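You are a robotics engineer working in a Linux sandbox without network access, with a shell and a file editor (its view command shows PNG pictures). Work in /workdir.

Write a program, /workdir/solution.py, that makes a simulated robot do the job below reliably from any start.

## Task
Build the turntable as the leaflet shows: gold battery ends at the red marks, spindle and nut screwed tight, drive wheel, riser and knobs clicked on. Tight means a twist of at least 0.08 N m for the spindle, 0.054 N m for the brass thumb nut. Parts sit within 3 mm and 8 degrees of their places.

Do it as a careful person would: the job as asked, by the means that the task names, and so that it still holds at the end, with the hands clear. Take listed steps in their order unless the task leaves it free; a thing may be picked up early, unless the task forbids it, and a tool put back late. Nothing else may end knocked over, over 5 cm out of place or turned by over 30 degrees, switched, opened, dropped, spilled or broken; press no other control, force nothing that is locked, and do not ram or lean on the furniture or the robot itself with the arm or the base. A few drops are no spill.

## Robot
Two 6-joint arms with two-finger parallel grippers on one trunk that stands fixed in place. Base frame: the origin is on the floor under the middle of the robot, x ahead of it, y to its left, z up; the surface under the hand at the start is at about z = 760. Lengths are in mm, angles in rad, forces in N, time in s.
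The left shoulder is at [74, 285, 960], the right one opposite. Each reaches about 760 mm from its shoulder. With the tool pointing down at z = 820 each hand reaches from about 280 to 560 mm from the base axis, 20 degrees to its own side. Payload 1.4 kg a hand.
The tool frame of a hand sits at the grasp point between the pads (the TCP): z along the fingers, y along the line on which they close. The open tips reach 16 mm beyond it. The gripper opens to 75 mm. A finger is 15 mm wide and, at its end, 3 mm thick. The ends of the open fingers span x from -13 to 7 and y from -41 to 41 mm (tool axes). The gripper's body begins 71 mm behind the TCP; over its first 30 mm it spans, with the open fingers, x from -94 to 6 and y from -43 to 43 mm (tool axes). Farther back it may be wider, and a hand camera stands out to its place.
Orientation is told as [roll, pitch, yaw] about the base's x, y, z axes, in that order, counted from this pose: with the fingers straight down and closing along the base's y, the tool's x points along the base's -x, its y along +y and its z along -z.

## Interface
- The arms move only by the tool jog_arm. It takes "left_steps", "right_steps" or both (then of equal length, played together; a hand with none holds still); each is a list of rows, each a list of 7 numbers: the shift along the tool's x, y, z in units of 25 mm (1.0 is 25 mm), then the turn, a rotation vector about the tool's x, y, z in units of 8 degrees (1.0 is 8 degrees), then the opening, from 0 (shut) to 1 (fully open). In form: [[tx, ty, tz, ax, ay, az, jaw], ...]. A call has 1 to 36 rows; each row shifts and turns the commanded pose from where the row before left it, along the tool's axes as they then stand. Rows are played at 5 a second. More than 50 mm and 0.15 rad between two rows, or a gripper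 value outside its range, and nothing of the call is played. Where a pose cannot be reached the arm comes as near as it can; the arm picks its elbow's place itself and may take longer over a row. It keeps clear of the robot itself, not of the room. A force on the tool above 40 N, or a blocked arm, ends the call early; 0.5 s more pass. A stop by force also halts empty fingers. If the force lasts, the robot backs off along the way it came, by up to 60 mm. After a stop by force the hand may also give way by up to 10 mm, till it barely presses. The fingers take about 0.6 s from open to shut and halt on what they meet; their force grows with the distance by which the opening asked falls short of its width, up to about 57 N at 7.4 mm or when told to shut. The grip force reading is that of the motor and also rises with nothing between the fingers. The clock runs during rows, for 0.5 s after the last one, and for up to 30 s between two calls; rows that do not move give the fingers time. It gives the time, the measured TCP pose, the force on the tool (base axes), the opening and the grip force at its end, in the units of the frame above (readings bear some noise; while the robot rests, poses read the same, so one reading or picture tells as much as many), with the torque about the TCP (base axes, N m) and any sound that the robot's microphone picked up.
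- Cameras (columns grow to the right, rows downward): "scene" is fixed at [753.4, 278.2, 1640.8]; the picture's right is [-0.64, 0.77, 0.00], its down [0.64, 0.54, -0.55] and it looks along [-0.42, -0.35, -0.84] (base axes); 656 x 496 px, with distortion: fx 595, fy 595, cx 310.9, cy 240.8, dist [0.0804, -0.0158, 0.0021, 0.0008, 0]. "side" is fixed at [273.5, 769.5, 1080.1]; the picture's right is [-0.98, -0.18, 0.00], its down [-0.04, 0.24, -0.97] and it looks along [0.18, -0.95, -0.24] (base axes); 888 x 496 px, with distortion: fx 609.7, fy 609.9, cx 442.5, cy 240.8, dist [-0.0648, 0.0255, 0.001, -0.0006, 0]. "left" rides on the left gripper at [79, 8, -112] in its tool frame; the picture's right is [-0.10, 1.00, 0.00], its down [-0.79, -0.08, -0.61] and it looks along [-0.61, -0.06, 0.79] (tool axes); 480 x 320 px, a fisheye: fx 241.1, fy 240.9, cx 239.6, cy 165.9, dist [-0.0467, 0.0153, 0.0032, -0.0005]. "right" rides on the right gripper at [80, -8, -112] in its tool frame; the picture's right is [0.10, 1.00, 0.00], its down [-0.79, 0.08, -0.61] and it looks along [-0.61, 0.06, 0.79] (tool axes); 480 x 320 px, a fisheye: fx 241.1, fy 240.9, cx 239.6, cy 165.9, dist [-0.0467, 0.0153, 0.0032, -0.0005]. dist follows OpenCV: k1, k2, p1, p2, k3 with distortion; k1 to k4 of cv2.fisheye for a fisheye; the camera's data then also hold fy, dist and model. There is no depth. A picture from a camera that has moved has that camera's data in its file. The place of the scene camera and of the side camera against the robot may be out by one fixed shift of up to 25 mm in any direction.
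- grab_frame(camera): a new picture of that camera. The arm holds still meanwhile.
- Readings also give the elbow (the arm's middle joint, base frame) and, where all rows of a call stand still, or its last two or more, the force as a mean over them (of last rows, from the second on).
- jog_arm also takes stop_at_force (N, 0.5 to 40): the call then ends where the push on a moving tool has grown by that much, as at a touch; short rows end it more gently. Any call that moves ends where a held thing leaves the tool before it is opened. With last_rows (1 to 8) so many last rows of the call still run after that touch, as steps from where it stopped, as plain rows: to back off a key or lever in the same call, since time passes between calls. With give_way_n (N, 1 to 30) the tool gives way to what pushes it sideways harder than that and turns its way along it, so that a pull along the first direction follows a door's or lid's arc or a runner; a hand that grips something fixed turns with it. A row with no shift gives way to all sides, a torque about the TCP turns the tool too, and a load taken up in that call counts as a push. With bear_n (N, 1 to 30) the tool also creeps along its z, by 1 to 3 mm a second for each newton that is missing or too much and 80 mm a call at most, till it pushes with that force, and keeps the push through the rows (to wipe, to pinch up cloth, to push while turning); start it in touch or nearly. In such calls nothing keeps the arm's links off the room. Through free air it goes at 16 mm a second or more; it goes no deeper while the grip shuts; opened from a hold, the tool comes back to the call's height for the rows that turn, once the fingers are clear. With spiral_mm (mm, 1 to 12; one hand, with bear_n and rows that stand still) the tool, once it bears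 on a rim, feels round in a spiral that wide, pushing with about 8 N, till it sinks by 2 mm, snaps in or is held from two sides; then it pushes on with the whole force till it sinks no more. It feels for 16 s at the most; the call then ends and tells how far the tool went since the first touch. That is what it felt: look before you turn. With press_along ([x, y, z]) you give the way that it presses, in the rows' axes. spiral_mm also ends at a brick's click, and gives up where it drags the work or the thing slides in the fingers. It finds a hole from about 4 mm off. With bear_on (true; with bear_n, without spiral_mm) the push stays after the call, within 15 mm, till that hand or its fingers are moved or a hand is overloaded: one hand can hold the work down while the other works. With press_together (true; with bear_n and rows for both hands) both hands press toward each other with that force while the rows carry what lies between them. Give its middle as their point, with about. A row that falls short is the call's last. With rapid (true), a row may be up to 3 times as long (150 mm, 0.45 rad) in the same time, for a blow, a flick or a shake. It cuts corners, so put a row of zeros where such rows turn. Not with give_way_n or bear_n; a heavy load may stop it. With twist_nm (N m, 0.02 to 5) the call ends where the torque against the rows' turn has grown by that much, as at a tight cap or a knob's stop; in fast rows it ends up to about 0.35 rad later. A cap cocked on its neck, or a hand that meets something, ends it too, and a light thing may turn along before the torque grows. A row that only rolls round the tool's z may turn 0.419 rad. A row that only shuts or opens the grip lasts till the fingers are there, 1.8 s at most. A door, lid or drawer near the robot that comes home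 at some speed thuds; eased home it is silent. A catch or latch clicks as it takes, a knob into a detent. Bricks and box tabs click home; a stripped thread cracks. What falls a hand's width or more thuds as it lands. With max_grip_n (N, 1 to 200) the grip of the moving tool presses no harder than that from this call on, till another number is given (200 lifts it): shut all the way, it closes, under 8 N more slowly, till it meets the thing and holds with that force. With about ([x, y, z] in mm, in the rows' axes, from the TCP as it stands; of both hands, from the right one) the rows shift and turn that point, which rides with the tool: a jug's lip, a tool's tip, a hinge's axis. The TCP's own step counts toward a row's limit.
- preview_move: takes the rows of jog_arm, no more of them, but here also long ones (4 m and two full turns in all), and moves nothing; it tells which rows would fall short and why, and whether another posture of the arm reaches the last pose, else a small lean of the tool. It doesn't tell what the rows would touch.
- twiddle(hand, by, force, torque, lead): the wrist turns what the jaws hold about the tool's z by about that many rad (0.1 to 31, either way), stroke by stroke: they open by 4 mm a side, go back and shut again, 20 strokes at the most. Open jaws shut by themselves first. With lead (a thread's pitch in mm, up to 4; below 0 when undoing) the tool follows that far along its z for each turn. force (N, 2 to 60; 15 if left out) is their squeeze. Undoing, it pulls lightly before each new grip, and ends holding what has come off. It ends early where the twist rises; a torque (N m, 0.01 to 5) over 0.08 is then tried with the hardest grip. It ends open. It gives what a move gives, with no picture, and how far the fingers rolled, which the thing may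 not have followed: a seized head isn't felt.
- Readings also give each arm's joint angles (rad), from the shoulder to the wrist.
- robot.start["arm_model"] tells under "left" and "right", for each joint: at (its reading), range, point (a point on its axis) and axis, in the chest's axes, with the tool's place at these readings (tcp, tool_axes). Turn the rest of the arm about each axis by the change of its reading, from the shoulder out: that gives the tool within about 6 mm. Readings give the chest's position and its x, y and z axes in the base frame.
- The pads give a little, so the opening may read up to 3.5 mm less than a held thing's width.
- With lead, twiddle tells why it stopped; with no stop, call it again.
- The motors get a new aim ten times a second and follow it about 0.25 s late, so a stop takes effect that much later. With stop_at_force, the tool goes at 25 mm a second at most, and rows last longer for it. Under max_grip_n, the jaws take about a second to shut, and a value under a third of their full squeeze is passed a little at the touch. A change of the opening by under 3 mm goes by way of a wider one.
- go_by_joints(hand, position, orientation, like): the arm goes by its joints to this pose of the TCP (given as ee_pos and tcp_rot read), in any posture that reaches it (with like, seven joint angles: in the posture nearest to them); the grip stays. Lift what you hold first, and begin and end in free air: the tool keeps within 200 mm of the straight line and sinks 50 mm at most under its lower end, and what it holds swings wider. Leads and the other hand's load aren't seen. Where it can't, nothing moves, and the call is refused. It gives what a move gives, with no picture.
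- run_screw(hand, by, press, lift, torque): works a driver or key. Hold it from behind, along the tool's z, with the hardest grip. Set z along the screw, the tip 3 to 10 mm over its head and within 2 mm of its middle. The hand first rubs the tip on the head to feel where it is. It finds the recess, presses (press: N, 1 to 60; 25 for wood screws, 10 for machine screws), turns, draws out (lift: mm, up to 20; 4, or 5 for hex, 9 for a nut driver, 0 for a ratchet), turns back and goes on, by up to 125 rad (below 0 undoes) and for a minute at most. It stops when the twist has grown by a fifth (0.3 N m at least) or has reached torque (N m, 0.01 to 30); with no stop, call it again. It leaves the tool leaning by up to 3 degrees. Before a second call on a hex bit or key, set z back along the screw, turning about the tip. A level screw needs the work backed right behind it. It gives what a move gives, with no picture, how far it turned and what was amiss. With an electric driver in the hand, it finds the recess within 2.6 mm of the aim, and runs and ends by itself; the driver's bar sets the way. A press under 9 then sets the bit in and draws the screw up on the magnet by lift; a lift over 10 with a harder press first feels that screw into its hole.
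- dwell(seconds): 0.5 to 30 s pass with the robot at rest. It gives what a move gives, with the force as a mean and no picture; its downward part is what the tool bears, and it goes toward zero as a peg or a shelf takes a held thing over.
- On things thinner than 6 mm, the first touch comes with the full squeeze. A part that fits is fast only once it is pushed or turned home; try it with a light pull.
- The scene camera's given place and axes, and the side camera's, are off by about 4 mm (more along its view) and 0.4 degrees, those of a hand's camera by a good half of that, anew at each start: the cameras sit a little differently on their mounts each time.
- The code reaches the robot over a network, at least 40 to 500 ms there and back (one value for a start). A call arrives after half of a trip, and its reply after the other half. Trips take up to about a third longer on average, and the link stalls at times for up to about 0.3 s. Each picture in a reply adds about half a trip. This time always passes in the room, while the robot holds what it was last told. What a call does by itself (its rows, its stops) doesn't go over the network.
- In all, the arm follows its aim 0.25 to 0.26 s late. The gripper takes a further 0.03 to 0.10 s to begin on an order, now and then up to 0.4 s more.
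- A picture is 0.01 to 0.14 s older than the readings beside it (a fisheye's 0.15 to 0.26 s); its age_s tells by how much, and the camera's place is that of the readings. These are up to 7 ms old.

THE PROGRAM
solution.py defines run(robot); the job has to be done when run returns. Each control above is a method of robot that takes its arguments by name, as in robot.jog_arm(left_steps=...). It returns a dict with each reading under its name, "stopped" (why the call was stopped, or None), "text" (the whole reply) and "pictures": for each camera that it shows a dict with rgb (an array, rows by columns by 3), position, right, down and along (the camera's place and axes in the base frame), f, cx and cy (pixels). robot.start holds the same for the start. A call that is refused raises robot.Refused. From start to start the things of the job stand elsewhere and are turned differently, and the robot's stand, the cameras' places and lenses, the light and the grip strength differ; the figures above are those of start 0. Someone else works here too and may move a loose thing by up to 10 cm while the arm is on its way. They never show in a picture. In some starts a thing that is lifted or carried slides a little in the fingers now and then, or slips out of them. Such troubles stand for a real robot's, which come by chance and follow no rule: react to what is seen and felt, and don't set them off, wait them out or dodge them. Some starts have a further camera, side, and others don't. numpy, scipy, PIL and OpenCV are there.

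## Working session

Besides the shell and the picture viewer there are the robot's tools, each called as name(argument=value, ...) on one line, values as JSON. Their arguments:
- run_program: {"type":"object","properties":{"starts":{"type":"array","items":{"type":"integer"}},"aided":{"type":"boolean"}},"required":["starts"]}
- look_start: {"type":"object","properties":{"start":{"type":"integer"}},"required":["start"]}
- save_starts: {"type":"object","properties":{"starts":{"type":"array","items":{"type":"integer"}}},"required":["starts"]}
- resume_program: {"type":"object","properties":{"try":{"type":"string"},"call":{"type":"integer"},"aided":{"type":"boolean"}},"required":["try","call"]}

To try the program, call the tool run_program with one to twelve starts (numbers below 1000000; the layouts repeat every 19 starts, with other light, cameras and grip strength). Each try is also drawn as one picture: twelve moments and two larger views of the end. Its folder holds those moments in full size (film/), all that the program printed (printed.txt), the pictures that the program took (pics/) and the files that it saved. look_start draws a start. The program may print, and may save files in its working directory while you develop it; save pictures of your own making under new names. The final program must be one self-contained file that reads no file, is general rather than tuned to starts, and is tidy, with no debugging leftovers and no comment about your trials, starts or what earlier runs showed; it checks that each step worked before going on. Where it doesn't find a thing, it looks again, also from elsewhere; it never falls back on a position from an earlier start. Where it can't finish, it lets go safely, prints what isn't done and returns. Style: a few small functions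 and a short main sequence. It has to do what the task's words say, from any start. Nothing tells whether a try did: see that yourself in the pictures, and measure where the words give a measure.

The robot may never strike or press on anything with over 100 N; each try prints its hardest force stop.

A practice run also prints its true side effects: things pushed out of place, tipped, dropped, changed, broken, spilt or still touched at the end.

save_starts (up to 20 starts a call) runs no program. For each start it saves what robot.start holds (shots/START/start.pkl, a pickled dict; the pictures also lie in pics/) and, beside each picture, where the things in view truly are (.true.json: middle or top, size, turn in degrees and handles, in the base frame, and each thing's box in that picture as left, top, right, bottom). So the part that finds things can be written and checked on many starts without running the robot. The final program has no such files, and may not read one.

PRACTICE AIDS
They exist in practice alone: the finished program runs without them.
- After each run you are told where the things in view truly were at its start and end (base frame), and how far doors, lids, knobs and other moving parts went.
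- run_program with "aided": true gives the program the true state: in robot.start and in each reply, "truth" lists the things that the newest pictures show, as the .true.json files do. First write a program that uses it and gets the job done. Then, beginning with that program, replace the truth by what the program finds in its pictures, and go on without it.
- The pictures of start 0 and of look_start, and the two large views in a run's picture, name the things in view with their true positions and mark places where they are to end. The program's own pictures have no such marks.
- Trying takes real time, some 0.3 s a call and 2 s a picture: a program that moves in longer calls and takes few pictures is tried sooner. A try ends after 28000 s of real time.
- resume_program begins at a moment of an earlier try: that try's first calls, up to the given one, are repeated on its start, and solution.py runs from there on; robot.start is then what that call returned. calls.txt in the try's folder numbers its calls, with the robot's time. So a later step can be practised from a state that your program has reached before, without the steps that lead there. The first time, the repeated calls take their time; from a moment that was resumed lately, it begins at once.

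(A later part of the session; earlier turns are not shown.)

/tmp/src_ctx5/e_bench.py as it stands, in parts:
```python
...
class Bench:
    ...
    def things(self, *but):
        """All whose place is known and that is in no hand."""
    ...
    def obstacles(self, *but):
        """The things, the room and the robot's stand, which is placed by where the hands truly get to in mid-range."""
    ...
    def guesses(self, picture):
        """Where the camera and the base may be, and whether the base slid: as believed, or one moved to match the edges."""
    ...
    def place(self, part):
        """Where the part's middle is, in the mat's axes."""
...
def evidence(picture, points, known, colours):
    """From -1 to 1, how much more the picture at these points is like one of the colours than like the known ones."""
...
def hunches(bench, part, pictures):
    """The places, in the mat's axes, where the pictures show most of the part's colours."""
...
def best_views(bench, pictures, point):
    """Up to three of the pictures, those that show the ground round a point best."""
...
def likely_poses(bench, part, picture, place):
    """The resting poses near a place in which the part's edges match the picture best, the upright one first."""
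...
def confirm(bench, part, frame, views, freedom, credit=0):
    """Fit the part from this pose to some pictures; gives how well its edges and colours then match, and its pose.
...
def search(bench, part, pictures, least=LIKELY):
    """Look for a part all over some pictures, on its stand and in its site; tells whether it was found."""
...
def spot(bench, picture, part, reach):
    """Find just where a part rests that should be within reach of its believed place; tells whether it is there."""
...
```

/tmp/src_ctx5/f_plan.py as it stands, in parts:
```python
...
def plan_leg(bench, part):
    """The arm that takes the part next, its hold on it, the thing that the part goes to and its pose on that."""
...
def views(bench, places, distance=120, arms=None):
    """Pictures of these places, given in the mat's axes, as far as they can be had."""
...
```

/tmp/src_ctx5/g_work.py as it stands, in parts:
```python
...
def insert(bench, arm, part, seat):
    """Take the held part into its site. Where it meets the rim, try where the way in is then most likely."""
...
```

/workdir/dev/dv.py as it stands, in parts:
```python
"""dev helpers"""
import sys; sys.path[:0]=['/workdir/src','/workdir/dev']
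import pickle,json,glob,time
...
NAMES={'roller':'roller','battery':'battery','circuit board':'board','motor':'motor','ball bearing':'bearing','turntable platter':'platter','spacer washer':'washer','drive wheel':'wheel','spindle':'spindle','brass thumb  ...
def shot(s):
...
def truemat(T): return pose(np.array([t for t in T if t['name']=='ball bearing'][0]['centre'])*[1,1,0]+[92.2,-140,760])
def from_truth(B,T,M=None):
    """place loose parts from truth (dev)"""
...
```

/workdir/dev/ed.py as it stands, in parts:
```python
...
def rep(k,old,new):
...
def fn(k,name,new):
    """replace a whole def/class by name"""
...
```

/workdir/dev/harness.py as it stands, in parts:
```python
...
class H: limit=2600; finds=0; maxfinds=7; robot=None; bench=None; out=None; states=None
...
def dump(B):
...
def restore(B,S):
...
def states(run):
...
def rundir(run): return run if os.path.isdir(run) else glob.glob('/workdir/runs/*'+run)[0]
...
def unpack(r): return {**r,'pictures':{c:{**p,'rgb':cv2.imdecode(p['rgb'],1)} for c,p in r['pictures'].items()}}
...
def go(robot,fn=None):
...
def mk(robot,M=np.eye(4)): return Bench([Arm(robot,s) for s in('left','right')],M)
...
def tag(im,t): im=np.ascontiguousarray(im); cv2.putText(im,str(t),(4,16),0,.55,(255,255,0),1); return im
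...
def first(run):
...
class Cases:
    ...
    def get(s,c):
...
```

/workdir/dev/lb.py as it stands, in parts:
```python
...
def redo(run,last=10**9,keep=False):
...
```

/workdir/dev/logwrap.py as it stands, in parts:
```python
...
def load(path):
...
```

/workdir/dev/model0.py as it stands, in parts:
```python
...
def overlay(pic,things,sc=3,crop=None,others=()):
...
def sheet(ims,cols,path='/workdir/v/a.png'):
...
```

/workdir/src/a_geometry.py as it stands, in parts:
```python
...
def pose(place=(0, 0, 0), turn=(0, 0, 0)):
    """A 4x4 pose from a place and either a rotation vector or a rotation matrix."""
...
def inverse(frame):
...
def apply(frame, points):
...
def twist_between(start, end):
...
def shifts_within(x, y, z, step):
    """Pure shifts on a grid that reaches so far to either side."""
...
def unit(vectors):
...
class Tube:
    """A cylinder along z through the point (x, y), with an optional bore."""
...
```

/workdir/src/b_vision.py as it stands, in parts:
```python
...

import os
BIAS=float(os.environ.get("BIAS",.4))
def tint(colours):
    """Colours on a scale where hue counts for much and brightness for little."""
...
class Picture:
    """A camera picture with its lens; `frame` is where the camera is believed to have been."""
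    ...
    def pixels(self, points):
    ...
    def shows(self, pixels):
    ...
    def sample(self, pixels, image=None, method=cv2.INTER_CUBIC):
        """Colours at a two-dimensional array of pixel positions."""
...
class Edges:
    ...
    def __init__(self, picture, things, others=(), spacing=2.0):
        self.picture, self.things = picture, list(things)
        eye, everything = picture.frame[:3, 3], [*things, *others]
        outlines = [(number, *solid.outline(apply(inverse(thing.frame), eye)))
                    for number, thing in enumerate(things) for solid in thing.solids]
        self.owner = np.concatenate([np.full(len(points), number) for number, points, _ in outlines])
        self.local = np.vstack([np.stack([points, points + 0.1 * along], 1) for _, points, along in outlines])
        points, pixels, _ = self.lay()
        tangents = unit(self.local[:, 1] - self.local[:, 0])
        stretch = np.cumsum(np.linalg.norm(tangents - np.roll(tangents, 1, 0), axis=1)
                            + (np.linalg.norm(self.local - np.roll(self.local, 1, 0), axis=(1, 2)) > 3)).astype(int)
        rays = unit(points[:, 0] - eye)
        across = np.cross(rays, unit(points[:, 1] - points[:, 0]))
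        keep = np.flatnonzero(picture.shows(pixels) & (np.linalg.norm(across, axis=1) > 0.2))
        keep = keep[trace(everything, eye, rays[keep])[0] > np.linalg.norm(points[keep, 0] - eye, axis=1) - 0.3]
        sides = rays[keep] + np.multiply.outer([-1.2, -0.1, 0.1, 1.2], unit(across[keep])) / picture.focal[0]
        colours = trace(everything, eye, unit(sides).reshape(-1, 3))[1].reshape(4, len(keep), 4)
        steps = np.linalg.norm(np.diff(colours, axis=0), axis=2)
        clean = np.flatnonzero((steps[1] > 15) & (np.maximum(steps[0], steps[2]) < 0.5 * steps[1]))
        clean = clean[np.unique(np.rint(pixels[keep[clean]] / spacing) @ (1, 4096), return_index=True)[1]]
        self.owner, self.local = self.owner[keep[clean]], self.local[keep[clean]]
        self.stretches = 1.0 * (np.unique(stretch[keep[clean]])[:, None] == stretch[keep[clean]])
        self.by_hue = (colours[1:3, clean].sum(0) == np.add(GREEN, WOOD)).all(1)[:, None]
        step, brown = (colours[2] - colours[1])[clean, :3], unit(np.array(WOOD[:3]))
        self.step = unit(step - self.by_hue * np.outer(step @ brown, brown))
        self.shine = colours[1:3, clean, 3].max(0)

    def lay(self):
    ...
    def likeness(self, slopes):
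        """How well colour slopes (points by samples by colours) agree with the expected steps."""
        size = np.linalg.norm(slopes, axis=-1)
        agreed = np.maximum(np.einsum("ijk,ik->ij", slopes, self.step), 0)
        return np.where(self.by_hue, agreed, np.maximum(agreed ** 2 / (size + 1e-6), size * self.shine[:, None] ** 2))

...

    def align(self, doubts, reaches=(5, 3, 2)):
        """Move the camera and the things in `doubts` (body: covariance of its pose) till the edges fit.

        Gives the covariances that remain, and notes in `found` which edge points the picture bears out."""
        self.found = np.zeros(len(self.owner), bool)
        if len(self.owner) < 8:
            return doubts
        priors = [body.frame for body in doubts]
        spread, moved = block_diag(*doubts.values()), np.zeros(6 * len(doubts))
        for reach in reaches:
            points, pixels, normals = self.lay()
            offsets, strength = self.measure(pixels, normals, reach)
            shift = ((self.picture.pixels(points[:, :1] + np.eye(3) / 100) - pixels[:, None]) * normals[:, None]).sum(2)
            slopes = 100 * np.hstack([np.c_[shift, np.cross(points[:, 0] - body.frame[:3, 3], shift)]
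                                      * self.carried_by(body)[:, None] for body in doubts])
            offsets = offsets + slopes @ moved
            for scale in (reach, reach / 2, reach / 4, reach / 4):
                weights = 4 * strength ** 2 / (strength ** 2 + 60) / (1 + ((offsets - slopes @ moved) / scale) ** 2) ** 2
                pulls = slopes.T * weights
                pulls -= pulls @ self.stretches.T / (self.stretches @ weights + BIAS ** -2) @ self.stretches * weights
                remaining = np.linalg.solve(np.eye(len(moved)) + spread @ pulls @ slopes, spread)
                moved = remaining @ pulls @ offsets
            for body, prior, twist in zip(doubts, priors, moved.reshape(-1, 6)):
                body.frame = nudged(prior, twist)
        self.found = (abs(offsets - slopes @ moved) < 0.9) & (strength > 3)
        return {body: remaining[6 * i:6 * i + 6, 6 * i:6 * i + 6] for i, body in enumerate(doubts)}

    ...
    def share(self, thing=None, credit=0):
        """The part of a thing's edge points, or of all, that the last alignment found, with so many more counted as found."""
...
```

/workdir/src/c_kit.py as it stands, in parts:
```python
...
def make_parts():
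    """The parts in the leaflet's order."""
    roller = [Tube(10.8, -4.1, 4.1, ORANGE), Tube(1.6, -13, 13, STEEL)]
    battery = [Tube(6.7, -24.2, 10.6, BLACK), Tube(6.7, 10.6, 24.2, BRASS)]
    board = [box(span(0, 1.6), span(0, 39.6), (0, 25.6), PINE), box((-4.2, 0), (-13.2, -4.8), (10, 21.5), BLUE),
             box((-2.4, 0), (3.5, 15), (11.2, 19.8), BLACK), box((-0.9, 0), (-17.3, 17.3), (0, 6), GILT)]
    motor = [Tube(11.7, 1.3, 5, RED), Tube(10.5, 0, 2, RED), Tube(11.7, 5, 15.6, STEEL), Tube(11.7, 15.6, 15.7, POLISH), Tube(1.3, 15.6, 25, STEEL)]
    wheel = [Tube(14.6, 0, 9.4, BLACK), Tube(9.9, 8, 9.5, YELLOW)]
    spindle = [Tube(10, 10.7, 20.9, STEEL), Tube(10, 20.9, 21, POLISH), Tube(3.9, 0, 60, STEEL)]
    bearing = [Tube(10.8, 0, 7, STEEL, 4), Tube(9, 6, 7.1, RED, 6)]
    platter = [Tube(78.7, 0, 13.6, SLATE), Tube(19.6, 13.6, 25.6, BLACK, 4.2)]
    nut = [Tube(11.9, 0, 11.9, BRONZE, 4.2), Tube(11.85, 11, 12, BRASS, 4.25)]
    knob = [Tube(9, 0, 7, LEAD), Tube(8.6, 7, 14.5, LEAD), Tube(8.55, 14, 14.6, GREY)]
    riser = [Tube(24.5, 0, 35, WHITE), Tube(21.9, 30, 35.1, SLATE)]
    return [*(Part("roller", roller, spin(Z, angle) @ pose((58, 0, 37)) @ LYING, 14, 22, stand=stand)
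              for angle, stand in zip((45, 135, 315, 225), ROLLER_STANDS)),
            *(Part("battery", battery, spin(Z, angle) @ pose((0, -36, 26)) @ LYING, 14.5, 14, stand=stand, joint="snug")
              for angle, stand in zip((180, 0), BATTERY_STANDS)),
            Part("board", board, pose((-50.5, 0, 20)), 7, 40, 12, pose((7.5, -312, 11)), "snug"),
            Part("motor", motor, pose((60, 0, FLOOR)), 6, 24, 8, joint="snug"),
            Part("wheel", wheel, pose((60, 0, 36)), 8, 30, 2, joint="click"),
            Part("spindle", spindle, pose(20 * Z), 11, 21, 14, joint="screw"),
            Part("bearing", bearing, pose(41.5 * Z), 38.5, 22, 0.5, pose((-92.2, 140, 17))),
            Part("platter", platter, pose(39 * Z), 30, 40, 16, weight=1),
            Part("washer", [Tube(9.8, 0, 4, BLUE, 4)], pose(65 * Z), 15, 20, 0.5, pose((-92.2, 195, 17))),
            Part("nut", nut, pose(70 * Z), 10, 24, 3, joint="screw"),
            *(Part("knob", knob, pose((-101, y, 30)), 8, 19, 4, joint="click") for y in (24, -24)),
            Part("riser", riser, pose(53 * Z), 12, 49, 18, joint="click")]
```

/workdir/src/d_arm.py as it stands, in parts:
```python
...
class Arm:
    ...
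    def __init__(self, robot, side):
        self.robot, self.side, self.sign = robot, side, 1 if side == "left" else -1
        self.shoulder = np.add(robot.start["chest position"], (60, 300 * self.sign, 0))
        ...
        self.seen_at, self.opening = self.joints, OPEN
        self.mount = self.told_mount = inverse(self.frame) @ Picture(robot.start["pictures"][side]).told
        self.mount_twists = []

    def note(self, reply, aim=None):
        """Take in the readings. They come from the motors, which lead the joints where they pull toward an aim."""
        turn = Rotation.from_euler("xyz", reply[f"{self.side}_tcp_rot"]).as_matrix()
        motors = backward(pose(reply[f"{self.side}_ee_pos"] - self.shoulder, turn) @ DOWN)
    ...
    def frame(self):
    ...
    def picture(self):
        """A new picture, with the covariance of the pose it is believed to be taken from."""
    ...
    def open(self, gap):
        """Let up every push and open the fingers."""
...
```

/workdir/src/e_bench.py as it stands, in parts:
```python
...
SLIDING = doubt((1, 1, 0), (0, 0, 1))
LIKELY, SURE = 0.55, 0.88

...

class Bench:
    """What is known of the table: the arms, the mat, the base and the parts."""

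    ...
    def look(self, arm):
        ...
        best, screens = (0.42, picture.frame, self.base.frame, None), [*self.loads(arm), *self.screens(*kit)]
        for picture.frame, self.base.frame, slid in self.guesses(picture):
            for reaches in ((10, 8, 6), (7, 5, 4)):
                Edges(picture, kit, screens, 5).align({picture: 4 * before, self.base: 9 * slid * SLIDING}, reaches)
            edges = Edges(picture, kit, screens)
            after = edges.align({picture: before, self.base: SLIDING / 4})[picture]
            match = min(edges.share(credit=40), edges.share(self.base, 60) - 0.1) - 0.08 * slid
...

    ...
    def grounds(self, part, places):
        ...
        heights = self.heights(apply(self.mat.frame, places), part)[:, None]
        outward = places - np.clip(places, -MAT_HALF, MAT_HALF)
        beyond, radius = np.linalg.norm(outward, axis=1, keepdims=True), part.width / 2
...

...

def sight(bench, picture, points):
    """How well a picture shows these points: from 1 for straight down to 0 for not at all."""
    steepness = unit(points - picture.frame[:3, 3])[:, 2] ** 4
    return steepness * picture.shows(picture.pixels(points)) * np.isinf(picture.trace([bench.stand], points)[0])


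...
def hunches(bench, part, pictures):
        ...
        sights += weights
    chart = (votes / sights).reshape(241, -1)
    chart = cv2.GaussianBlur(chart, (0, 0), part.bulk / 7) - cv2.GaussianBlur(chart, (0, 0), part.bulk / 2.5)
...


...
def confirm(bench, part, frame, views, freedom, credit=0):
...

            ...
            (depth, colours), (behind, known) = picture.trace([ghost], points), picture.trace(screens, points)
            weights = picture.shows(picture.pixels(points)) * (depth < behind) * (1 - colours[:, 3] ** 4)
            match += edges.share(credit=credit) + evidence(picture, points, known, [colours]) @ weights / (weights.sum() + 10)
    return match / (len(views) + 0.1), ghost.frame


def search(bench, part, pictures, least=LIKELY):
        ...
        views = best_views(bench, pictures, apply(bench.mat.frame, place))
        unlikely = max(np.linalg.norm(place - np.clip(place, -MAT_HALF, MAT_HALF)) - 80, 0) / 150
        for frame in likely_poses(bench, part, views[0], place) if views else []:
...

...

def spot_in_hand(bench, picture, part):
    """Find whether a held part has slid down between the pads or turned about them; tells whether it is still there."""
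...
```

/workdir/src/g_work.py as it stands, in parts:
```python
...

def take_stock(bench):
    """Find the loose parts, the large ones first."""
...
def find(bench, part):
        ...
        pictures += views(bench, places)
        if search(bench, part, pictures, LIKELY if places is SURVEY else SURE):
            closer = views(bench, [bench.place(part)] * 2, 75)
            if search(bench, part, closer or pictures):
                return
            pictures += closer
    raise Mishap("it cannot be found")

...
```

```bash
cd /workdir/dev && cat > /tmp/e1.py <<'E'
import sys; sys.path.insert(0,'/workdir/dev')
from ed import *
rep('b','import os\nBIAS=float(os.environ.get("BIAS",.4))\n','')
rep('b','BIAS ** -2','EDGE_BIAS ** -2')
rep('b','''pictures

def tint''','''pictures

EDGE_BIAS = 0.4


def tint''')
rep('b','def align(self, doubts, reaches=(5, 3, 2)):','def align(self, doubts, reaches=(5, 3, 2), priors=None):')
rep('b','''        priors = [body.frame for body in doubts]
        spread, moved = block_diag(*doubts.values()), np.zeros(6 * len(doubts))
''','''        spread, priors = block_diag(*doubts.values()), priors or [body.frame for body in doubts]
        moved = np.concatenate([twist_between(prior, body.frame) for prior, body in zip(priors, doubts)])
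''')
rep('e','''        for picture.frame, self.base.frame, slid in self.guesses(picture):
''','''        for picture.frame, self.base.frame, slid in self.guesses(picture):
            guess = picture.frame
''')
rep('e','''after = edges.align({picture: before, self.base: SLIDING / 4})[picture]''','''after = edges.align({picture: before, self.base: SLIDING / 4}, priors=[guess, self.base.frame])[picture]''')
E
python /tmp/e1.py; python lb.py 3.5 | cut -c1-150
```

```text
017_start19 66 fail 0 res [0.47 0.55 0.36 0.06 0.08 0.11] max 1.5 inn [0.83 0.88 0.55] share 0.87 0.75 base [0.12 0.14 0.05]
017_start26 67 fail 0 res [0.55 0.49 0.38 0.1  0.1  0.1 ] max 2.3 inn [0.76 0.74 0.6 ] share 0.87 0.75 base [0.14 0.13 0.07]
017_start35 17 fail 0 res [0.38 0.47 0.19 0.09 0.07 0.11] max 1.1 inn [0.74 1.07 0.63] share 0.86 0.76 base [0.14 0.19 0.1 ]
016_start1 14 fail 0 res [0.94 0.59 0.28 0.13 0.16 0.07] max 1.8 inn [3.47 1.87 0.57] share 0.86 0.75 base [0.15 0.34 0.14]
016_start3 14 fail 0 res [0.63 0.42 0.32 0.15 0.18 0.07] max 1.9 inn [3.83 1.46 1.13] share 0.88 0.78 base [0.23 0.15 0.15]
016_start5 14 fail 0 res [0.54 0.54 0.45 0.08 0.1  0.09] max 1.6 inn [4.25 2.53 1.95] share 0.86 0.75 base [0.19 0.17 0.06]
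016_start7 14 fail 0 res [0.56 0.85 0.37 0.16 0.19 0.15] max 1.7 inn [4.39 1.59 0.93] share 0.86 0.71 base [0.32 0.28 0.25]
016_start8 14 fail 0 res [0.52 0.64 0.4  0.1  0.14 0.09] max 1.3 inn [3.11 2.29 0.91] share 0.85 0.71 base [0.07 0.24 0.05]
016_start12 14 fail 0 res [0.77 0.6  0.53 0.08 0.2  0.09] max 2.2 inn [1.48 0.85 0.92] share 0.88 0.80 base [0.29 0.2  0.11]
016_start13 14 fail 0 res [0.74 0.47 0.43 0.08 0.14 0.11] max 1.9 inn [3.03 4.64 0.52] share 0.84 0.72 base [0.27 0.27 0.09]
016_start14 14 fail 0 res [0.71 1.19 0.51 0.27 0.13 0.18] max 2.9 inn [3.32 4.4  3.  ] share 0.88 0.78 base [0.29 0.35 0.07]
016_start16 14 fail 0 res [0.52 0.67 0.41 0.18 0.18 0.14] max 2.2 inn [1.43 2.36 0.7 ] share 0.84 0.54 base [0.18 0.21 0.05]
016_start17 14 fail 0 res [0.55 0.67 0.44 0.13 0.14 0.06] max 1.6 inn [3.2  1.04 0.87] share 0.85 0.67 base [0.34 0.2  0.18]
ALL [0.58 0.6  0.39 0.12 0.13 0.11]
```

```bash
cd /workdir/dev && cat > t64.py <<'E'
from lb import *
ims=[]
for run in sys.argv[1:]:
    O,B=redo(run,keep=True); o=min(O,key=lambda o:o['share']); print([(o['n'],round(o['share'],2)) for o in O])
    ims.append(tag(overlay(o['p'],B.things(),2,None,[B.stand]),o['n']))
sheet(ims,2)
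E
python t64.py 016_start16 016_start17
```

```text
[(4, np.float64(0.88)), (6, np.float64(0.91)), (8, np.float64(0.87)), (10, np.float64(0.79)), (12, np.float64(0.54)), (14, np.float64(0.79)), (16, np.float64(0.92)), (18, np.float64(0.88)), (21, np.float64(0.9)), (23, np.float64(0.86)), (25, np.float64(0.76)), (27, np.float64(0.85)), (29, np.float64(0.89)), (31, np.float64(0.9))]
[(4, np.float64(0.9)), (6, np.float64(0.94)), (8, np.float64(0.96)), (10, np.float64(0.87)), (12, np.float64(0.67)), (14, np.float64(0.78)), (16, np.float64(0.85)), (18, np.float64(0.83)), (20, np.float64(0.79)), (23, np.float64(0.83)), (25, np.float64(0.85)), (27, np.float64(0.91)), (29, np.float64(0.86)), (31, np.float64(0.87))]
```

View /workdir/v/a.png

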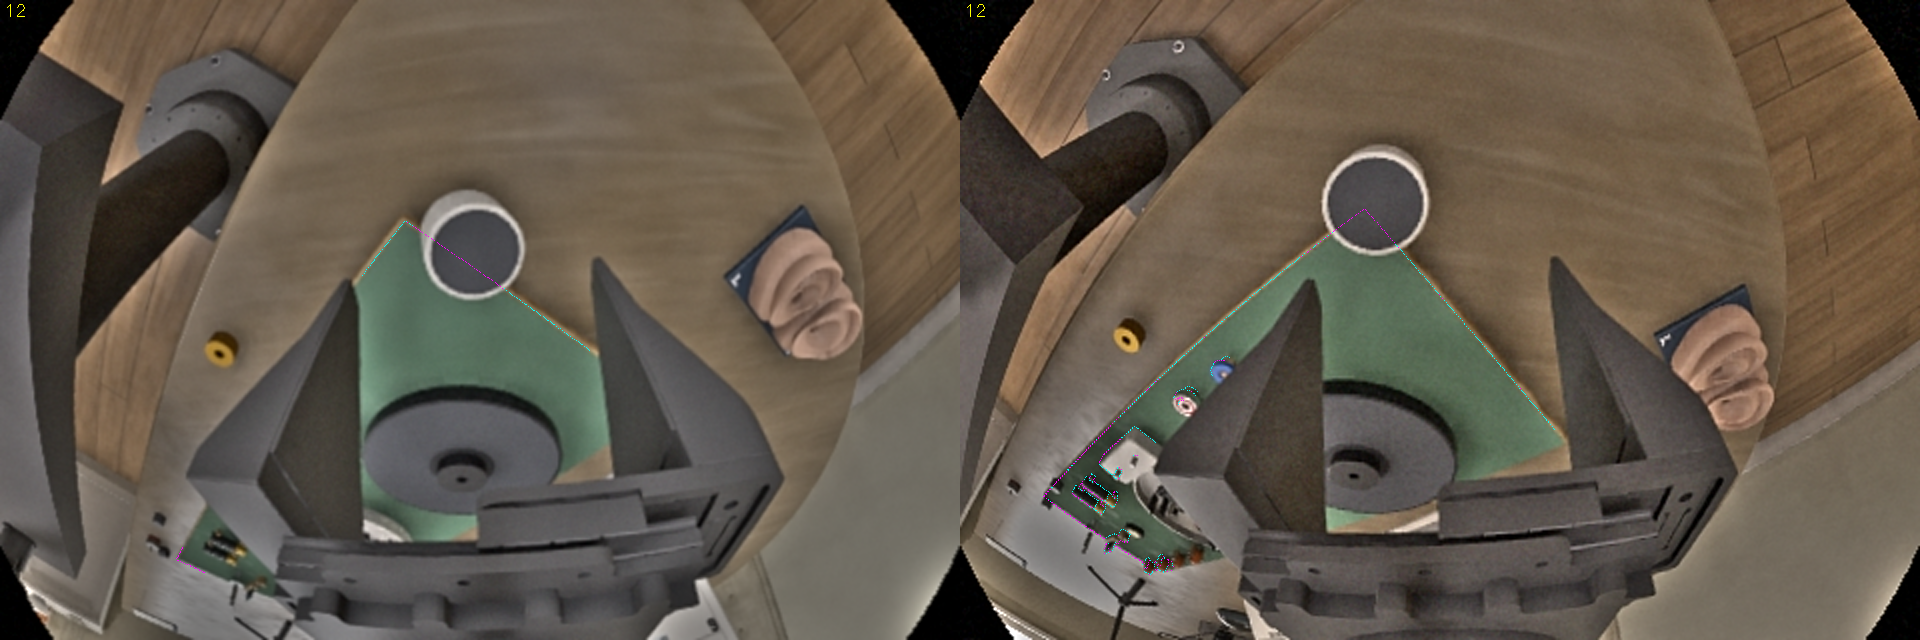

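```bash
cd /workdir/dev && cat > /tmp/e1.py <<'E'
import sys; sys.path.insert(0,'/workdir/dev')
from ed import *
fn('dev/harness.py','sv','''
def sv(s):
    """survey pictures of a run, placed by the present code (cached in /tmp/sw*.pkl)"""
    run=s if 'start' in str(s) else '016_start%s'%s; f='/tmp/sw_%s.pkl'%run
    if not os.path.exists(f):
        import lb; last=[x[0] for x in states(run) if x[1]=='search'][:1]+[99]; O,B=lb.redo(run,last[0]+1,True); O=[o for o in O if 'fail' not in o]
        O=[O[i] for i in(0,1,2,3,5,7,8,9,10,12,13)] if run.startswith('016') else O[2:]; L=load(rundir(run))
        pickle.dump((dump(B),[(L[o['n']][2],o['p'].frame,o['p'].blind) for o in O]),open(f,'wb'))
    st,D=pickle.load(open(f,'rb'))
    class R: start=first(run)
    B=mk(R); restore(B,st); B.obstacles(); Q=[]
    for r,F,bl in D: Q.append(Picture(list(unpack(r)['pictures'].values())[0])); Q[-1].frame,Q[-1].blind=F,bl
    H.out=open(os.devnull,'w')
    return B,Q,shot(int(run.split('start')[1])%19)[1]
''')
E
python /tmp/e1.py; rm /tmp/sv*.pkl; cat > t65.py <<'E'
from harness import *
ims=[]
for s in('7','017_start26'):
    B,P,T=sv(s); from_truth(B,T); p=B.parts[9]; print([t for t in T if t['name']=='spindle']); m=apply(p.frame,p.middle); pl=B.place(p); p.local=None
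    print(pl,hunches(B,p,P)[:,:2].tolist())
    V=best_views(B,P,m); res=sorted([confirm(B,p,f,V,9*SLIDING) for f in likely_poses(B,p,V[0],pl)],key=lambda r:-r[0]); print([r[0] for r in res]); p.frame=res[0][1]
    for q in V:
        u=np.clip(q.pixels(m).round().astype(int),45,(435,275)); ims.append(tag(overlay(q,[p],6,(u[0]-45,u[1]-45,u[0]+45,u[1]+45),B.things()),s))
sheet(ims,3)
E
python t65.py
```

```text
[{'name': 'spindle', 'centre': [434.0, -57.0, 777.0], 'size': [19.0, 22.0, 60.0], 'yaw': 142.0, 'tilt': 99, 'foot_top_z': [759.0, 796.0], 'box': [126, 144, 159, 160]}]
[  33.8  -207.     17.55] [[-176.0, -284.0], [60.0, 452.0], [28.0, -216.0], [-132.0, -424.0], [-152.0, -452.0], [108.0, 448.0]]
[np.float64(0.7144721643745503), np.float64(0.42261553909050925), np.float64(0.3357058593491686), np.float64(0.3160225433071516)]
[{'name': 'spindle', 'centre': [434.0, -57.0, 777.0], 'size': [19.0, 22.0, 60.0], 'yaw': 142.0, 'tilt': 99, 'foot_top_z': [759.0, 796.0], 'box': [126, 144, 159, 160]}]
[  33.8  -207.     17.55] [[-172.0, -284.0], [60.0, 452.0], [28.0, -216.0], [112.0, 448.0], [-108.0, -436.0], [-116.0, -344.0]]
[np.float64(0.6614016277175496), np.float64(0.6516916984899808), np.float64(0.5258135349105997), np.float64(0.4230190632082865)]
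```

View /workdir/v/a.png

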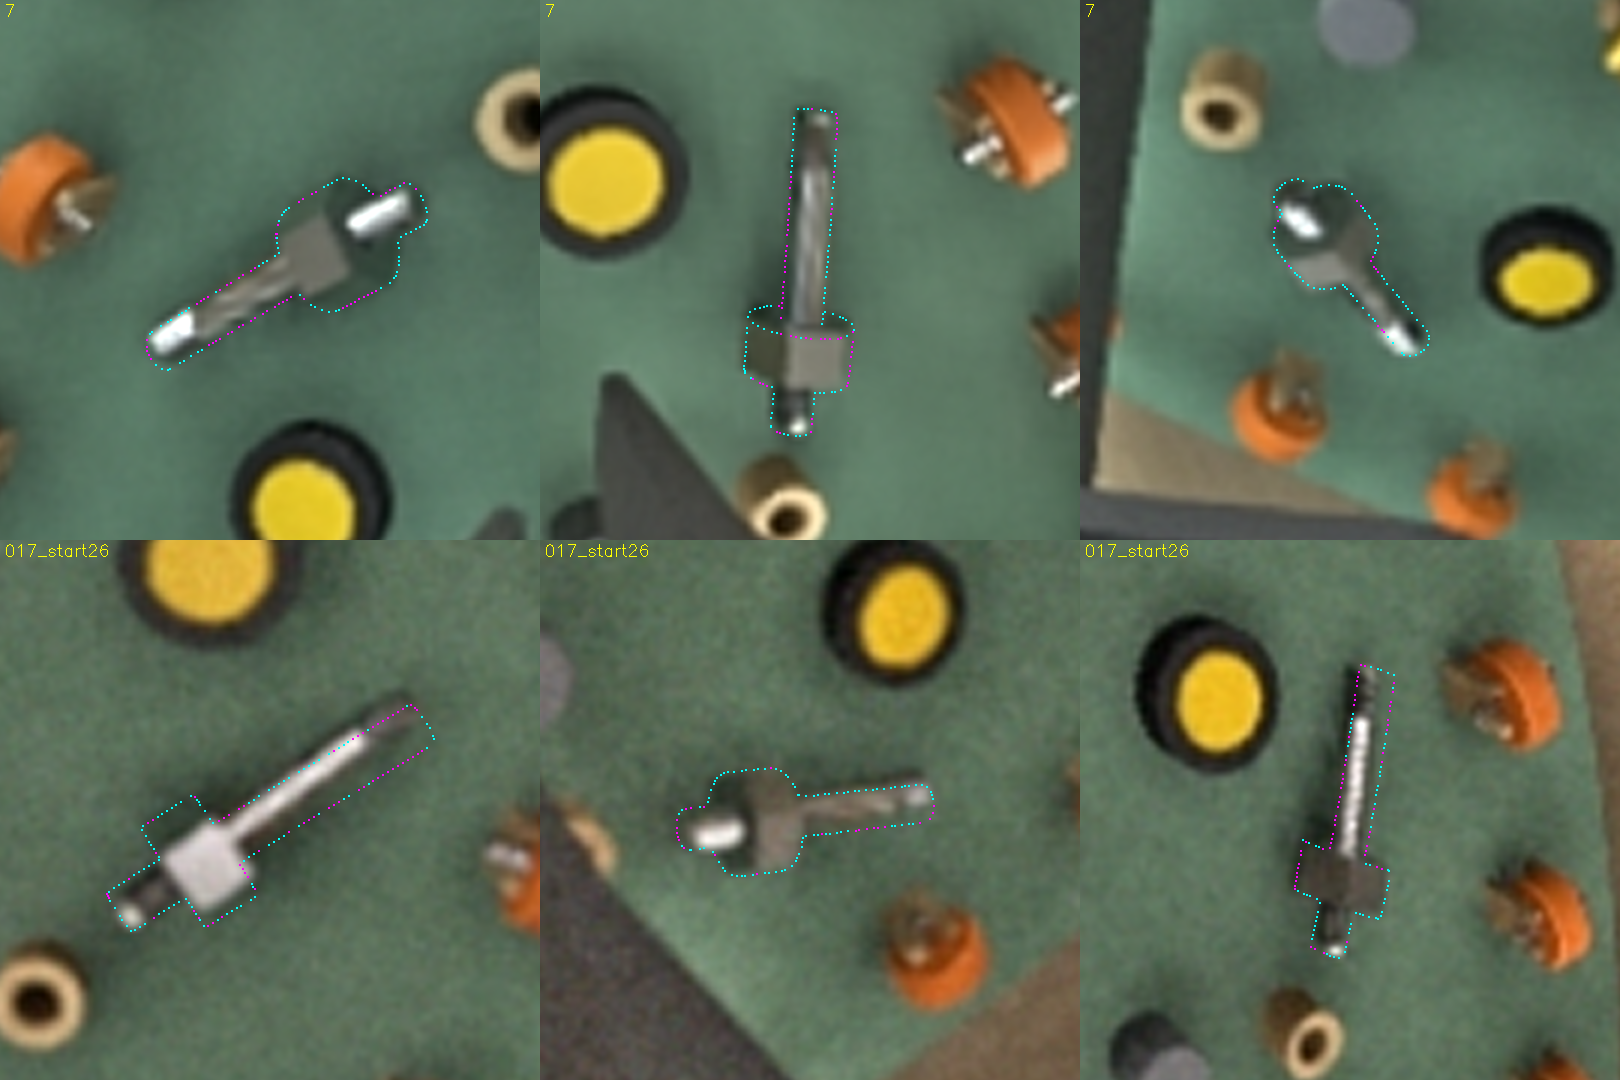

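```bash
cd /workdir/dev && cat > t54.py <<'E'
from harness import *
from multiprocessing import Pool
def one(s):
    B,P,T=sv(s); M=truemat(T); out=[]; t0=time.time()
    for least in(SURE,LIKELY):
      for p in sorted([p for p in B.parts if p.local is None],key=lambda p:-p.width):
        if not search(B,p,P,least):
            if least==LIKELY: out.append(p.name+' NONE %.2f'%max(c[0] for c in H.conf))
            continue
        tr=[np.array(t['centre'])-M[:3,3] for t in T if NAMES[t['name']]==p.name][0]
        c=[c[0] for c in H.conf if np.allclose(c[1],p.frame,atol=1e-3)][0]; o=max([c[0] for c in H.conf if np.linalg.norm((c[1]-p.frame)[:2,3])>p.size+8]+[0])
        out.append('%s %.0f o%.0f e%.0f%s'%(p.name[:3],100*c,100*o,np.linalg.norm(B.place(p)-tr),'' if p.frame[2,2]>.9999 else ' T%.0f'%np.degrees(np.arccos(p.frame[2,2]))))
    return '%s %.0fs %s'%(s[-2:],time.time()-t0,'; '.join(out))
with Pool(2) as P: print('\n'.join(P.map(one,sys.argv[1:] or '1 3 5 7 8 12 13 14 16 17 017_start19 017_start26 017_start35'.split(),1)))
E
cat > /tmp/e1.py <<'E'
import sys; sys.path.insert(0,'/workdir/dev')
from ed import *
rep('b','''        self.by_hue = (colours[1:3, clean].sum(0) == np.add(GREEN, WOOD)).all(1)[:, None]
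        step, brown = (colours[2] - colours[1])[clean, :3], unit(np.array(WOOD[:3]))
        self.step = unit(step - self.by_hue * np.outer(step @ brown, brown))
        self.shine = colours[1:3, clean, 3].max(0)
''','''        self.expect_steps(*colours[1:3, clean])

    def expect_steps(self, before, after):
        """Note the steps between these colours. Wood and metal may be light or dark, so against the mat only hue counts."""
        step, other = (after - before)[:, :3], (after + before - GREEN)[:, :3]
        self.shine = np.maximum(before, after)[:, 3:]
        self.by_hue = ((before == GREEN) | (after == GREEN)).all(1)[:, None]
        self.by_hue &= (other == WOOD[:3]).all(1)[:, None] | (self.shine > 0.6)
        self.step = unit(step - self.by_hue * (step * unit(other)).sum(1)[:, None] * unit(other))
''')
rep('b','size * self.shine[:, None] ** 2','size * self.shine ** 2')
rep('c','knob = [Tube(9, 0, 7, LEAD), Tube(8.6, 7, 14.5, LEAD), Tube(8.55, 14, 14.6, GREY)]','knob = [Tube(8.8, 0.1, 14.5, LEAD), Tube(8.75, 0, 14.6, GREY)]')
E
python /tmp/e1.py; python t54.py
```

```text
1 20s ris 135 o50 e1; pla 132 o3 e1; whe 131 o51 e0; mot 111 o59 e1; nut 134 o0 e1; kno 127 o131 e121; kno 123 o72 e0; spi 83 o55 e1
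3 19s ris 131 o60 e1; pla 129 o0 e0; whe 127 o50 e1; mot 115 o64 e1; nut 138 o0 e1; kno 137 o128 e1; kno 124 o77 e47; spi 88 o63 e0
5 15s ris 140 o62 e1 T13; pla 129 o0 e0; whe 130 o54 e0; mot 116 o66 e1; nut 144 o0 e1; spi 101 o54 e1; kno 139 o119 e1; kno 118 o78 e182
7 18s ris 134 o40 e1; pla 135 o0 e0; whe 132 o55 e0; mot 123 o46 e1; nut 134 o0 e0; kno 140 o128 e153; kno 125 o71 e1; spindle NONE 0.54
8 16s ris 147 o56 e1 T13; pla 113 o0 e1; whe 131 o61 e0; mot 107 o58 e1; nut 138 o0 e0; kno 139 o125 e62; kno 123 o93 e0; spi 71 o53 e1
12 19s ris 143 o46 e1; pla 126 o0 e0; whe 127 o65 e0; mot 100 o51 e1; nut 135 o9 e0; kno 131 o117 e111; kno 114 o78 e1; spi 71 o57 e1
13 22s ris 137 o51 e1; pla 135 o0 e0; whe 131 o59 e0; mot 122 o61 e0 T6; nut 149 o0 e0; kno 133 o128 e0; kno 128 o78 e169; spi 76 o56 e1
14 20s ris 135 o77 e1; pla 137 o0 e0; whe 136 o52 e0; mot 97 o57 e1; nut 141 o0 e1; kno 140 o140 e0; kno 136 o72 e150; spi 86 o60 e0
16 22s ris 145 o53 e1 T13; pla 138 o0 e0; whe 131 o50 e0; mot 112 o60 e2; nut 144 o11 e0; kno 140 o128 e1; kno 114 o84 e138 T90; spi 86 o58 e1
17 20s ris 131 o70 e1 T15; pla 127 o0 e0; whe 133 o52 e0; mot 98 o57 e1; nut 139 o0 e1; spi 90 o59 e1; kno 125 o115 e113; kno 114 o74 e1
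19 24s ris 137 o69 e1; pla 124 o4 e0; whe 133 o53 e1; mot 107 o83 e1; nut 140 o0 e0; kno 137 o127 e144; kno 123 o85 e0; spi 78 o67 e1
26 24s ris 124 o81 e1; pla 127 o6 e0; whe 128 o50 e0; mot 116 o57 e1; nut 144 o11 e1; kno 131 o117 e153; kno 115 o88 e0; spindle NONE 0.63
35 27s ris 146 o43 e1 T13; pla 133 o6 e0; whe 130 o48 e0; mot 96 o49 e1; nut 140 o0 e0; kno 133 o113 e1; kno 113 o74 e138 T90; spi 73 o65 e0
```

```bash
cd /workdir/dev && cat > t66.py <<'E'
"""spindle only, others from a cached search"""
from harness import *
from multiprocessing import Pool
def one(s):
    B,P,T=sv(s); M=truemat(T); f='/tmp/oth%s.pkl'%s
    if not os.path.exists(f):
        for p in sorted([p for p in B.parts if p.local is None and p.name!='spindle'],key=lambda p:-p.width): search(B,p,P)
        pickle.dump(dump(B),open(f,'wb'))
    restore(B,pickle.load(open(f,'rb'))); p=B.parts[9]; search(B,p,P,0); tr=[np.array(t['centre'])-M[:3,3] for t in T if t['name']==p.name][0]
    c=[c[0] for c in H.conf if np.allclose(c[1],p.frame,atol=1e-3)][0]; o=max([c[0] for c in H.conf if np.linalg.norm((c[1]-p.frame)[:2,3])>p.size+38]+[0])
    return '%s:%.0f/%.0f e%.1f'%(s[-2:],100*c,100*o,np.linalg.norm(B.place(p)-tr))
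with Pool(2) as P: print('  '.join(P.map(one,sys.argv[1:] or '1 3 5 7 8 12 13 14 16 17 017_start19 017_start26 017_start35'.split(),1)))
E
cat > /tmp/e1.py <<'E'
import sys; sys.path.insert(0,'/workdir/dev')
from ed import *
rep('b','np.where(self.by_hue, agreed, ','np.where(self.by_hue, agreed + (2 * size) ** 0.5 * self.shine ** 4, ')
E
python /tmp/e1.py; python t66.py
cat > /tmp/e1.py <<'E'
import sys; sys.path.insert(0,'/workdir/dev')
from ed import *
rep('e','''            weights = picture.shows(picture.pixels(points)) * (depth < behind) * (1 - colours[:, 3] ** 4)
            match += edges.share(credit=credit) + evidence(picture, points, known, [colours]) @ weights / (weights.sum() + 10)
''','''            shown = picture.shows(picture.pixels(points)) & (depth < behind)
            likeness = evidence(picture, points, known, [colours]).clip(colours[:, 3] ** 4 - 1)
            match += edges.share(credit=credit) + likeness[shown].sum() / (shown.sum() + 10)
''')
E
python /tmp/e1.py; python t66.py
```

```text
1:101/55 e0.4  3:100/71 e0.2  5:97/56 e0.8  7:78/52 e1.3  8:102/53 e0.2  12:86/57 e0.6  13:91/53 e0.6  14:101/60 e0.3  16:99/58 e0.8  17:103/61 e0.6  19:93/60 e0.4  26:66/63 e1.3  35:96/65 e0.5
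1:103/65 e0.4  3:102/72 e0.2  5:103/69 e0.8  7:91/60 e1.3  8:102/68 e0.2  12:85/72 e0.6  13:92/72 e0.6  14:101/85 e0.3  16:103/70 e0.8  17:108/84 e0.6  19:93/86 e0.4  26:82/64 e1.3  35:97/74 e0.5
```

```bash
cd /workdir/dev && sed -i "s/o=max(\[c\[0\] for c in H.conf if np.linalg.norm((c\[1\]-p.frame)\[:2,3\])>p.size+38\]+\[0\])/o,F=max([c for c in H.conf if np.linalg.norm((c[1]-p.frame)[:2,3])>p.size+38],key=lambda c:c[0]); F=inverse(B.mat.frame)@F/; s/return '%s:%.0f\/%.0f e%.1f'%(s\[-2:\],100\*c,100\*o,/return '%s:%.0f\/%.0f(%.0f,%.0f,%.1f) e%.1f'%(s[-2:],100*c,100*o,*F[:2,3],F[2,2],/" t66.py && python t66.py; python t65.py
```

```text
1:103/65(64,454,-0.2) e0.4  3:102/72(8,-347,-0.3) e0.2  5:103/69(-134,-498,-0.2) e0.8  7:91/60(61,446,-0.2) e1.3  8:102/68(53,448,-0.2) e0.2  12:85/72(69,440,-0.2) e0.6  13:92/72(69,441,-0.2) e0.6  14:101/85(86,-462,-0.2) e0.3  16:103/70(44,-452,-0.2) e0.8  17:108/84(128,-457,-0.2) e0.6  19:93/86(-164,433,-0.1) e0.4  26:82/64(60,493,-0.2) e1.3  35:97/74(-131,-355,-0.3) e0.5
[{'name': 'spindle', 'centre': [434.0, -57.0, 777.0], 'size': [19.0, 22.0, 60.0], 'yaw': 142.0, 'tilt': 99, 'foot_top_z': [759.0, 796.0], 'box': [126, 144, 159, 160]}]
[  33.8  -207.     17.55] [[-176.0, -284.0], [60.0, 452.0], [28.0, -216.0], [-132.0, -424.0], [-152.0, -452.0], [108.0, 448.0]]
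[np.float64(0.9090901691166937), np.float64(0.6123513788090746), np.float64(0.3979951683384369), np.float64(0.2514198067052377)]
[{'name': 'spindle', 'centre': [434.0, -57.0, 777.0], 'size': [19.0, 22.0, 60.0], 'yaw': 142.0, 'tilt': 99, 'foot_top_z': [759.0, 796.0], 'box': [126, 144, 159, 160]}]
[  33.8  -207.     17.55] [[-172.0, -284.0], [60.0, 452.0], [28.0, -216.0], [112.0, 448.0], [-108.0, -436.0], [-116.0, -344.0]]
[np.float64(0.8366759638054116), np.float64(0.7125519381808069), np.float64(0.5997913298152404), np.float64(0.4902849056432919)]
```

```bash
cd /workdir/dev && cat > /tmp/e1.py <<'E'
import sys; sys.path.insert(0,'/workdir/dev')
from ed import *
rep('e','''            shown = picture.shows(picture.pixels(points)) & (depth < behind)
            likeness = evidence(picture, points, known, [colours]).clip(colours[:, 3] ** 4 - 1)
''','''            shown, matt = picture.shows(picture.pixels(points)) & (depth < behind), 1 - colours[:, 3] ** 4
            likeness = evidence(picture, points, known, [colours]).clip(-matt, matt + (known == GREEN).all(1))
''')
rep('e','''    chart = (votes / sights).reshape(241, -1)''','''    chart = (votes / sights / (1 + np.linalg.norm(off_mat(places), axis=1) / 100)).reshape(241, -1)''')
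rep('e','np.linalg.norm(place - np.clip(place, -MAT_HALF, MAT_HALF))','np.linalg.norm(off_mat(place))')
rep('e','outward = places - np.clip(places, -MAT_HALF, MAT_HALF)','outward = off_mat(places)')
rep('e','''class Bench:''','''def off_mat(places):
    """The way from the mat to places that are given in its axes."""
    return (places - np.clip(places, -MAT_HALF, MAT_HALF)) * (1, 1, 0)


class Bench:''')
rep('e','''.all()

def sight''','''.all()


def sight''')
rep('e','''def spot_in_hand(''','''def find_hole(bench, part, pictures):
    """A knob's ends differ only in the hole: turn it round if the ends that the pictures show say so."""
    votes, face = 0, shifts_within(5, 5, 0, 1)[:, :3, 3]
    for picture in pictures:
        if spot(bench, picture, part, 2.5):
            facing = unit(apply(inverse(part.frame), picture.frame[:3, 3]) - part.middle)[2]
            shades = picture.sample(picture.pixels(apply(part.frame, face + 2 * (facing > 0) * part.middle)).reshape(11, 11, 2))
            votes += facing ** 3 * (shades[4:7, 4:7].mean() / np.median(shades) - 0.85)
    if votes < 0:
        part.frame = part.frame @ pose(2 * part.middle) @ DOWN


def spot_in_hand(''')
fn('g','take_stock','''
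def make_sure(bench, part, pictures, least):
    """Search the pictures for a part and then look at the find from nearby, adding those pictures; tells whether it is found."""
    if search(bench, part, pictures, least):
        along = 100 * (inverse(bench.mat.frame) @ part.frame)[:3, 2] * (1, 1, 0) * (part.name == "knob")
        closer = views(bench, bench.place(part) + [along, -along], 75)
        pictures += closer
        if search(bench, part, closer or pictures) and part.name == "knob":
            find_hole(bench, part, closer)
    return part.local is not None


def take_stock(bench):
    """Find the loose parts: first those that are plain to see, the large ones before the small ones."""
    pictures = views(bench, SURVEY)
    loose = sorted((part for part in bench.parts if part.local is None), key=lambda part: -part.width)
    for part in [part for part in loose if not search(bench, part, pictures, SURE) or part.frame[2, 2] < 0.9]:
        make_sure(bench, part, pictures, LIKELY)
''')
rep('g','''        if search(bench, part, pictures, LIKELY if places is SURVEY else SURE):
            closer = views(bench, [bench.place(part)] * 2, 75)
            if search(bench, part, closer or pictures):
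                return
            pictures += closer
''','''        if make_sure(bench, part, pictures, LIKELY if places is SURVEY else SURE):
            return
''')
rep('e','LIKELY, SURE = 0.55, 0.88','LIKELY, SURE = 0.55, 0.85')
E
python /tmp/e1.py; python t66.py; cat > t67.py <<'E'
from lb import *
O,B=redo('017_start35',keep=True); H.out=sys.stdout; k=min(B.parts[14:16],key=lambda p:p.frame[2,2]); P=[o['p'] for o in O[-4:]]
for Q in(P[:1],P[2:3],P[3:],P[::2]):
    search(B,k,Q); a=k.frame[:3,2].copy(); find_hole(B,k,Q); print(a,k.frame[:3,2])
E
python t67.py
```

```text
1:103/55(59,492,-0.2) e0.4  3:99/72(8,-347,-0.3) e0.2  5:103/59(47,64,-0.2) e0.8  7:91/48(-64,41,-0.2) e1.3  8:102/54(-83,18,-0.2) e0.2  12:85/57(117,437,-0.2) e0.6  13:92/53(69,441,-0.2) e0.6  14:101/57(83,455,-0.2) e0.3  16:101/58(95,448,-0.2) e0.8  17:103/53(95,448,-0.2) e0.6  19:93/52(49,456,-0.2) e0.4  26:82/63(60,493,-0.2) e1.3  35:96/75(-88,-38,-0.2) e0.5
#42 SEARCH knob 1 1.05 [-143.1,-346.2,8.8] tilt 90  cpu 0.3
#42   spot knob 1.06 1.06 98 [-0.1,0.,-0.4]
[-0.79 -0.61  0.  ] [-0.8 -0.6  0. ]
#42 SEARCH knob 1 1.25 [-143.4,-346.4,8.8] tilt 90  cpu 0.3
#42   spot knob 1.23 1.23 117 [-0.,-0.,0.2]
[-0.82 -0.58  0.  ] [-0.82 -0.58  0.  ]
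#42 SEARCH knob 1 1.13 [-143.4,-346.7,8.8] tilt 90  cpu 0.4
#42   spot knob 1.13 1.13 112 [0.,0.,0.3]
[-0.82 -0.58 -0.  ] [-0.81 -0.58  0.  ]
#42 SEARCH knob 2 1.17 [-143.2,-346.2,8.8] tilt 90  cpu 0.4
#42   spot knob 1.06 1.06 96 [0.,0.2,-0.1]
#42   spot knob 1.23 1.23 115 [-0.2,-0.5,-0.5]
[-0.8 -0.6  0. ] [-0.81 -0.59 -0.  ]
```

```bash
cd /workdir/dev && cat >> t67.py <<'E'
for Q in(P[:1],P[2:3],P[3:]):
    k.frame=k.frame@pose(2*k.middle)@DOWN; a=k.frame[:3,2].copy(); find_hole(B,k,Q); print(a,k.frame[:3,2])
B.parts[7].local=None; H.robot.t=0; t=time.time(); plan_leg(B,k); print(time.time()-t)
E
python t67.py | tail -9; cd ..; cat > solution.py <<'E'
import sys; sys.path.insert(0,'/workdir/dev')
from harness import *
def run(robot):
    go(robot)
E
```

```text
[-0.8 -0.6  0. ] [-0.81 -0.59 -0.  ]
#42   spot knob 1.06 1.06 97 [0.3,0.3,0.1]
[0.81 0.59 0.  ] [-0.81 -0.59 -0.  ]
#42   spot knob 1.24 1.24 112 [-0.3,-0.1,-0.6]
[0.81 0.59 0.  ] [-0.81 -0.58  0.  ]
#42   spot knob 1.13 1.13 113 [0.,-0.3,0.3]
[0.81 0.58 0.  ] [-0.81 -0.59  0.  ]
#42 PLAN knob 15 right (0, 36) mat (0, -45) t=0
3.351388454437256
```

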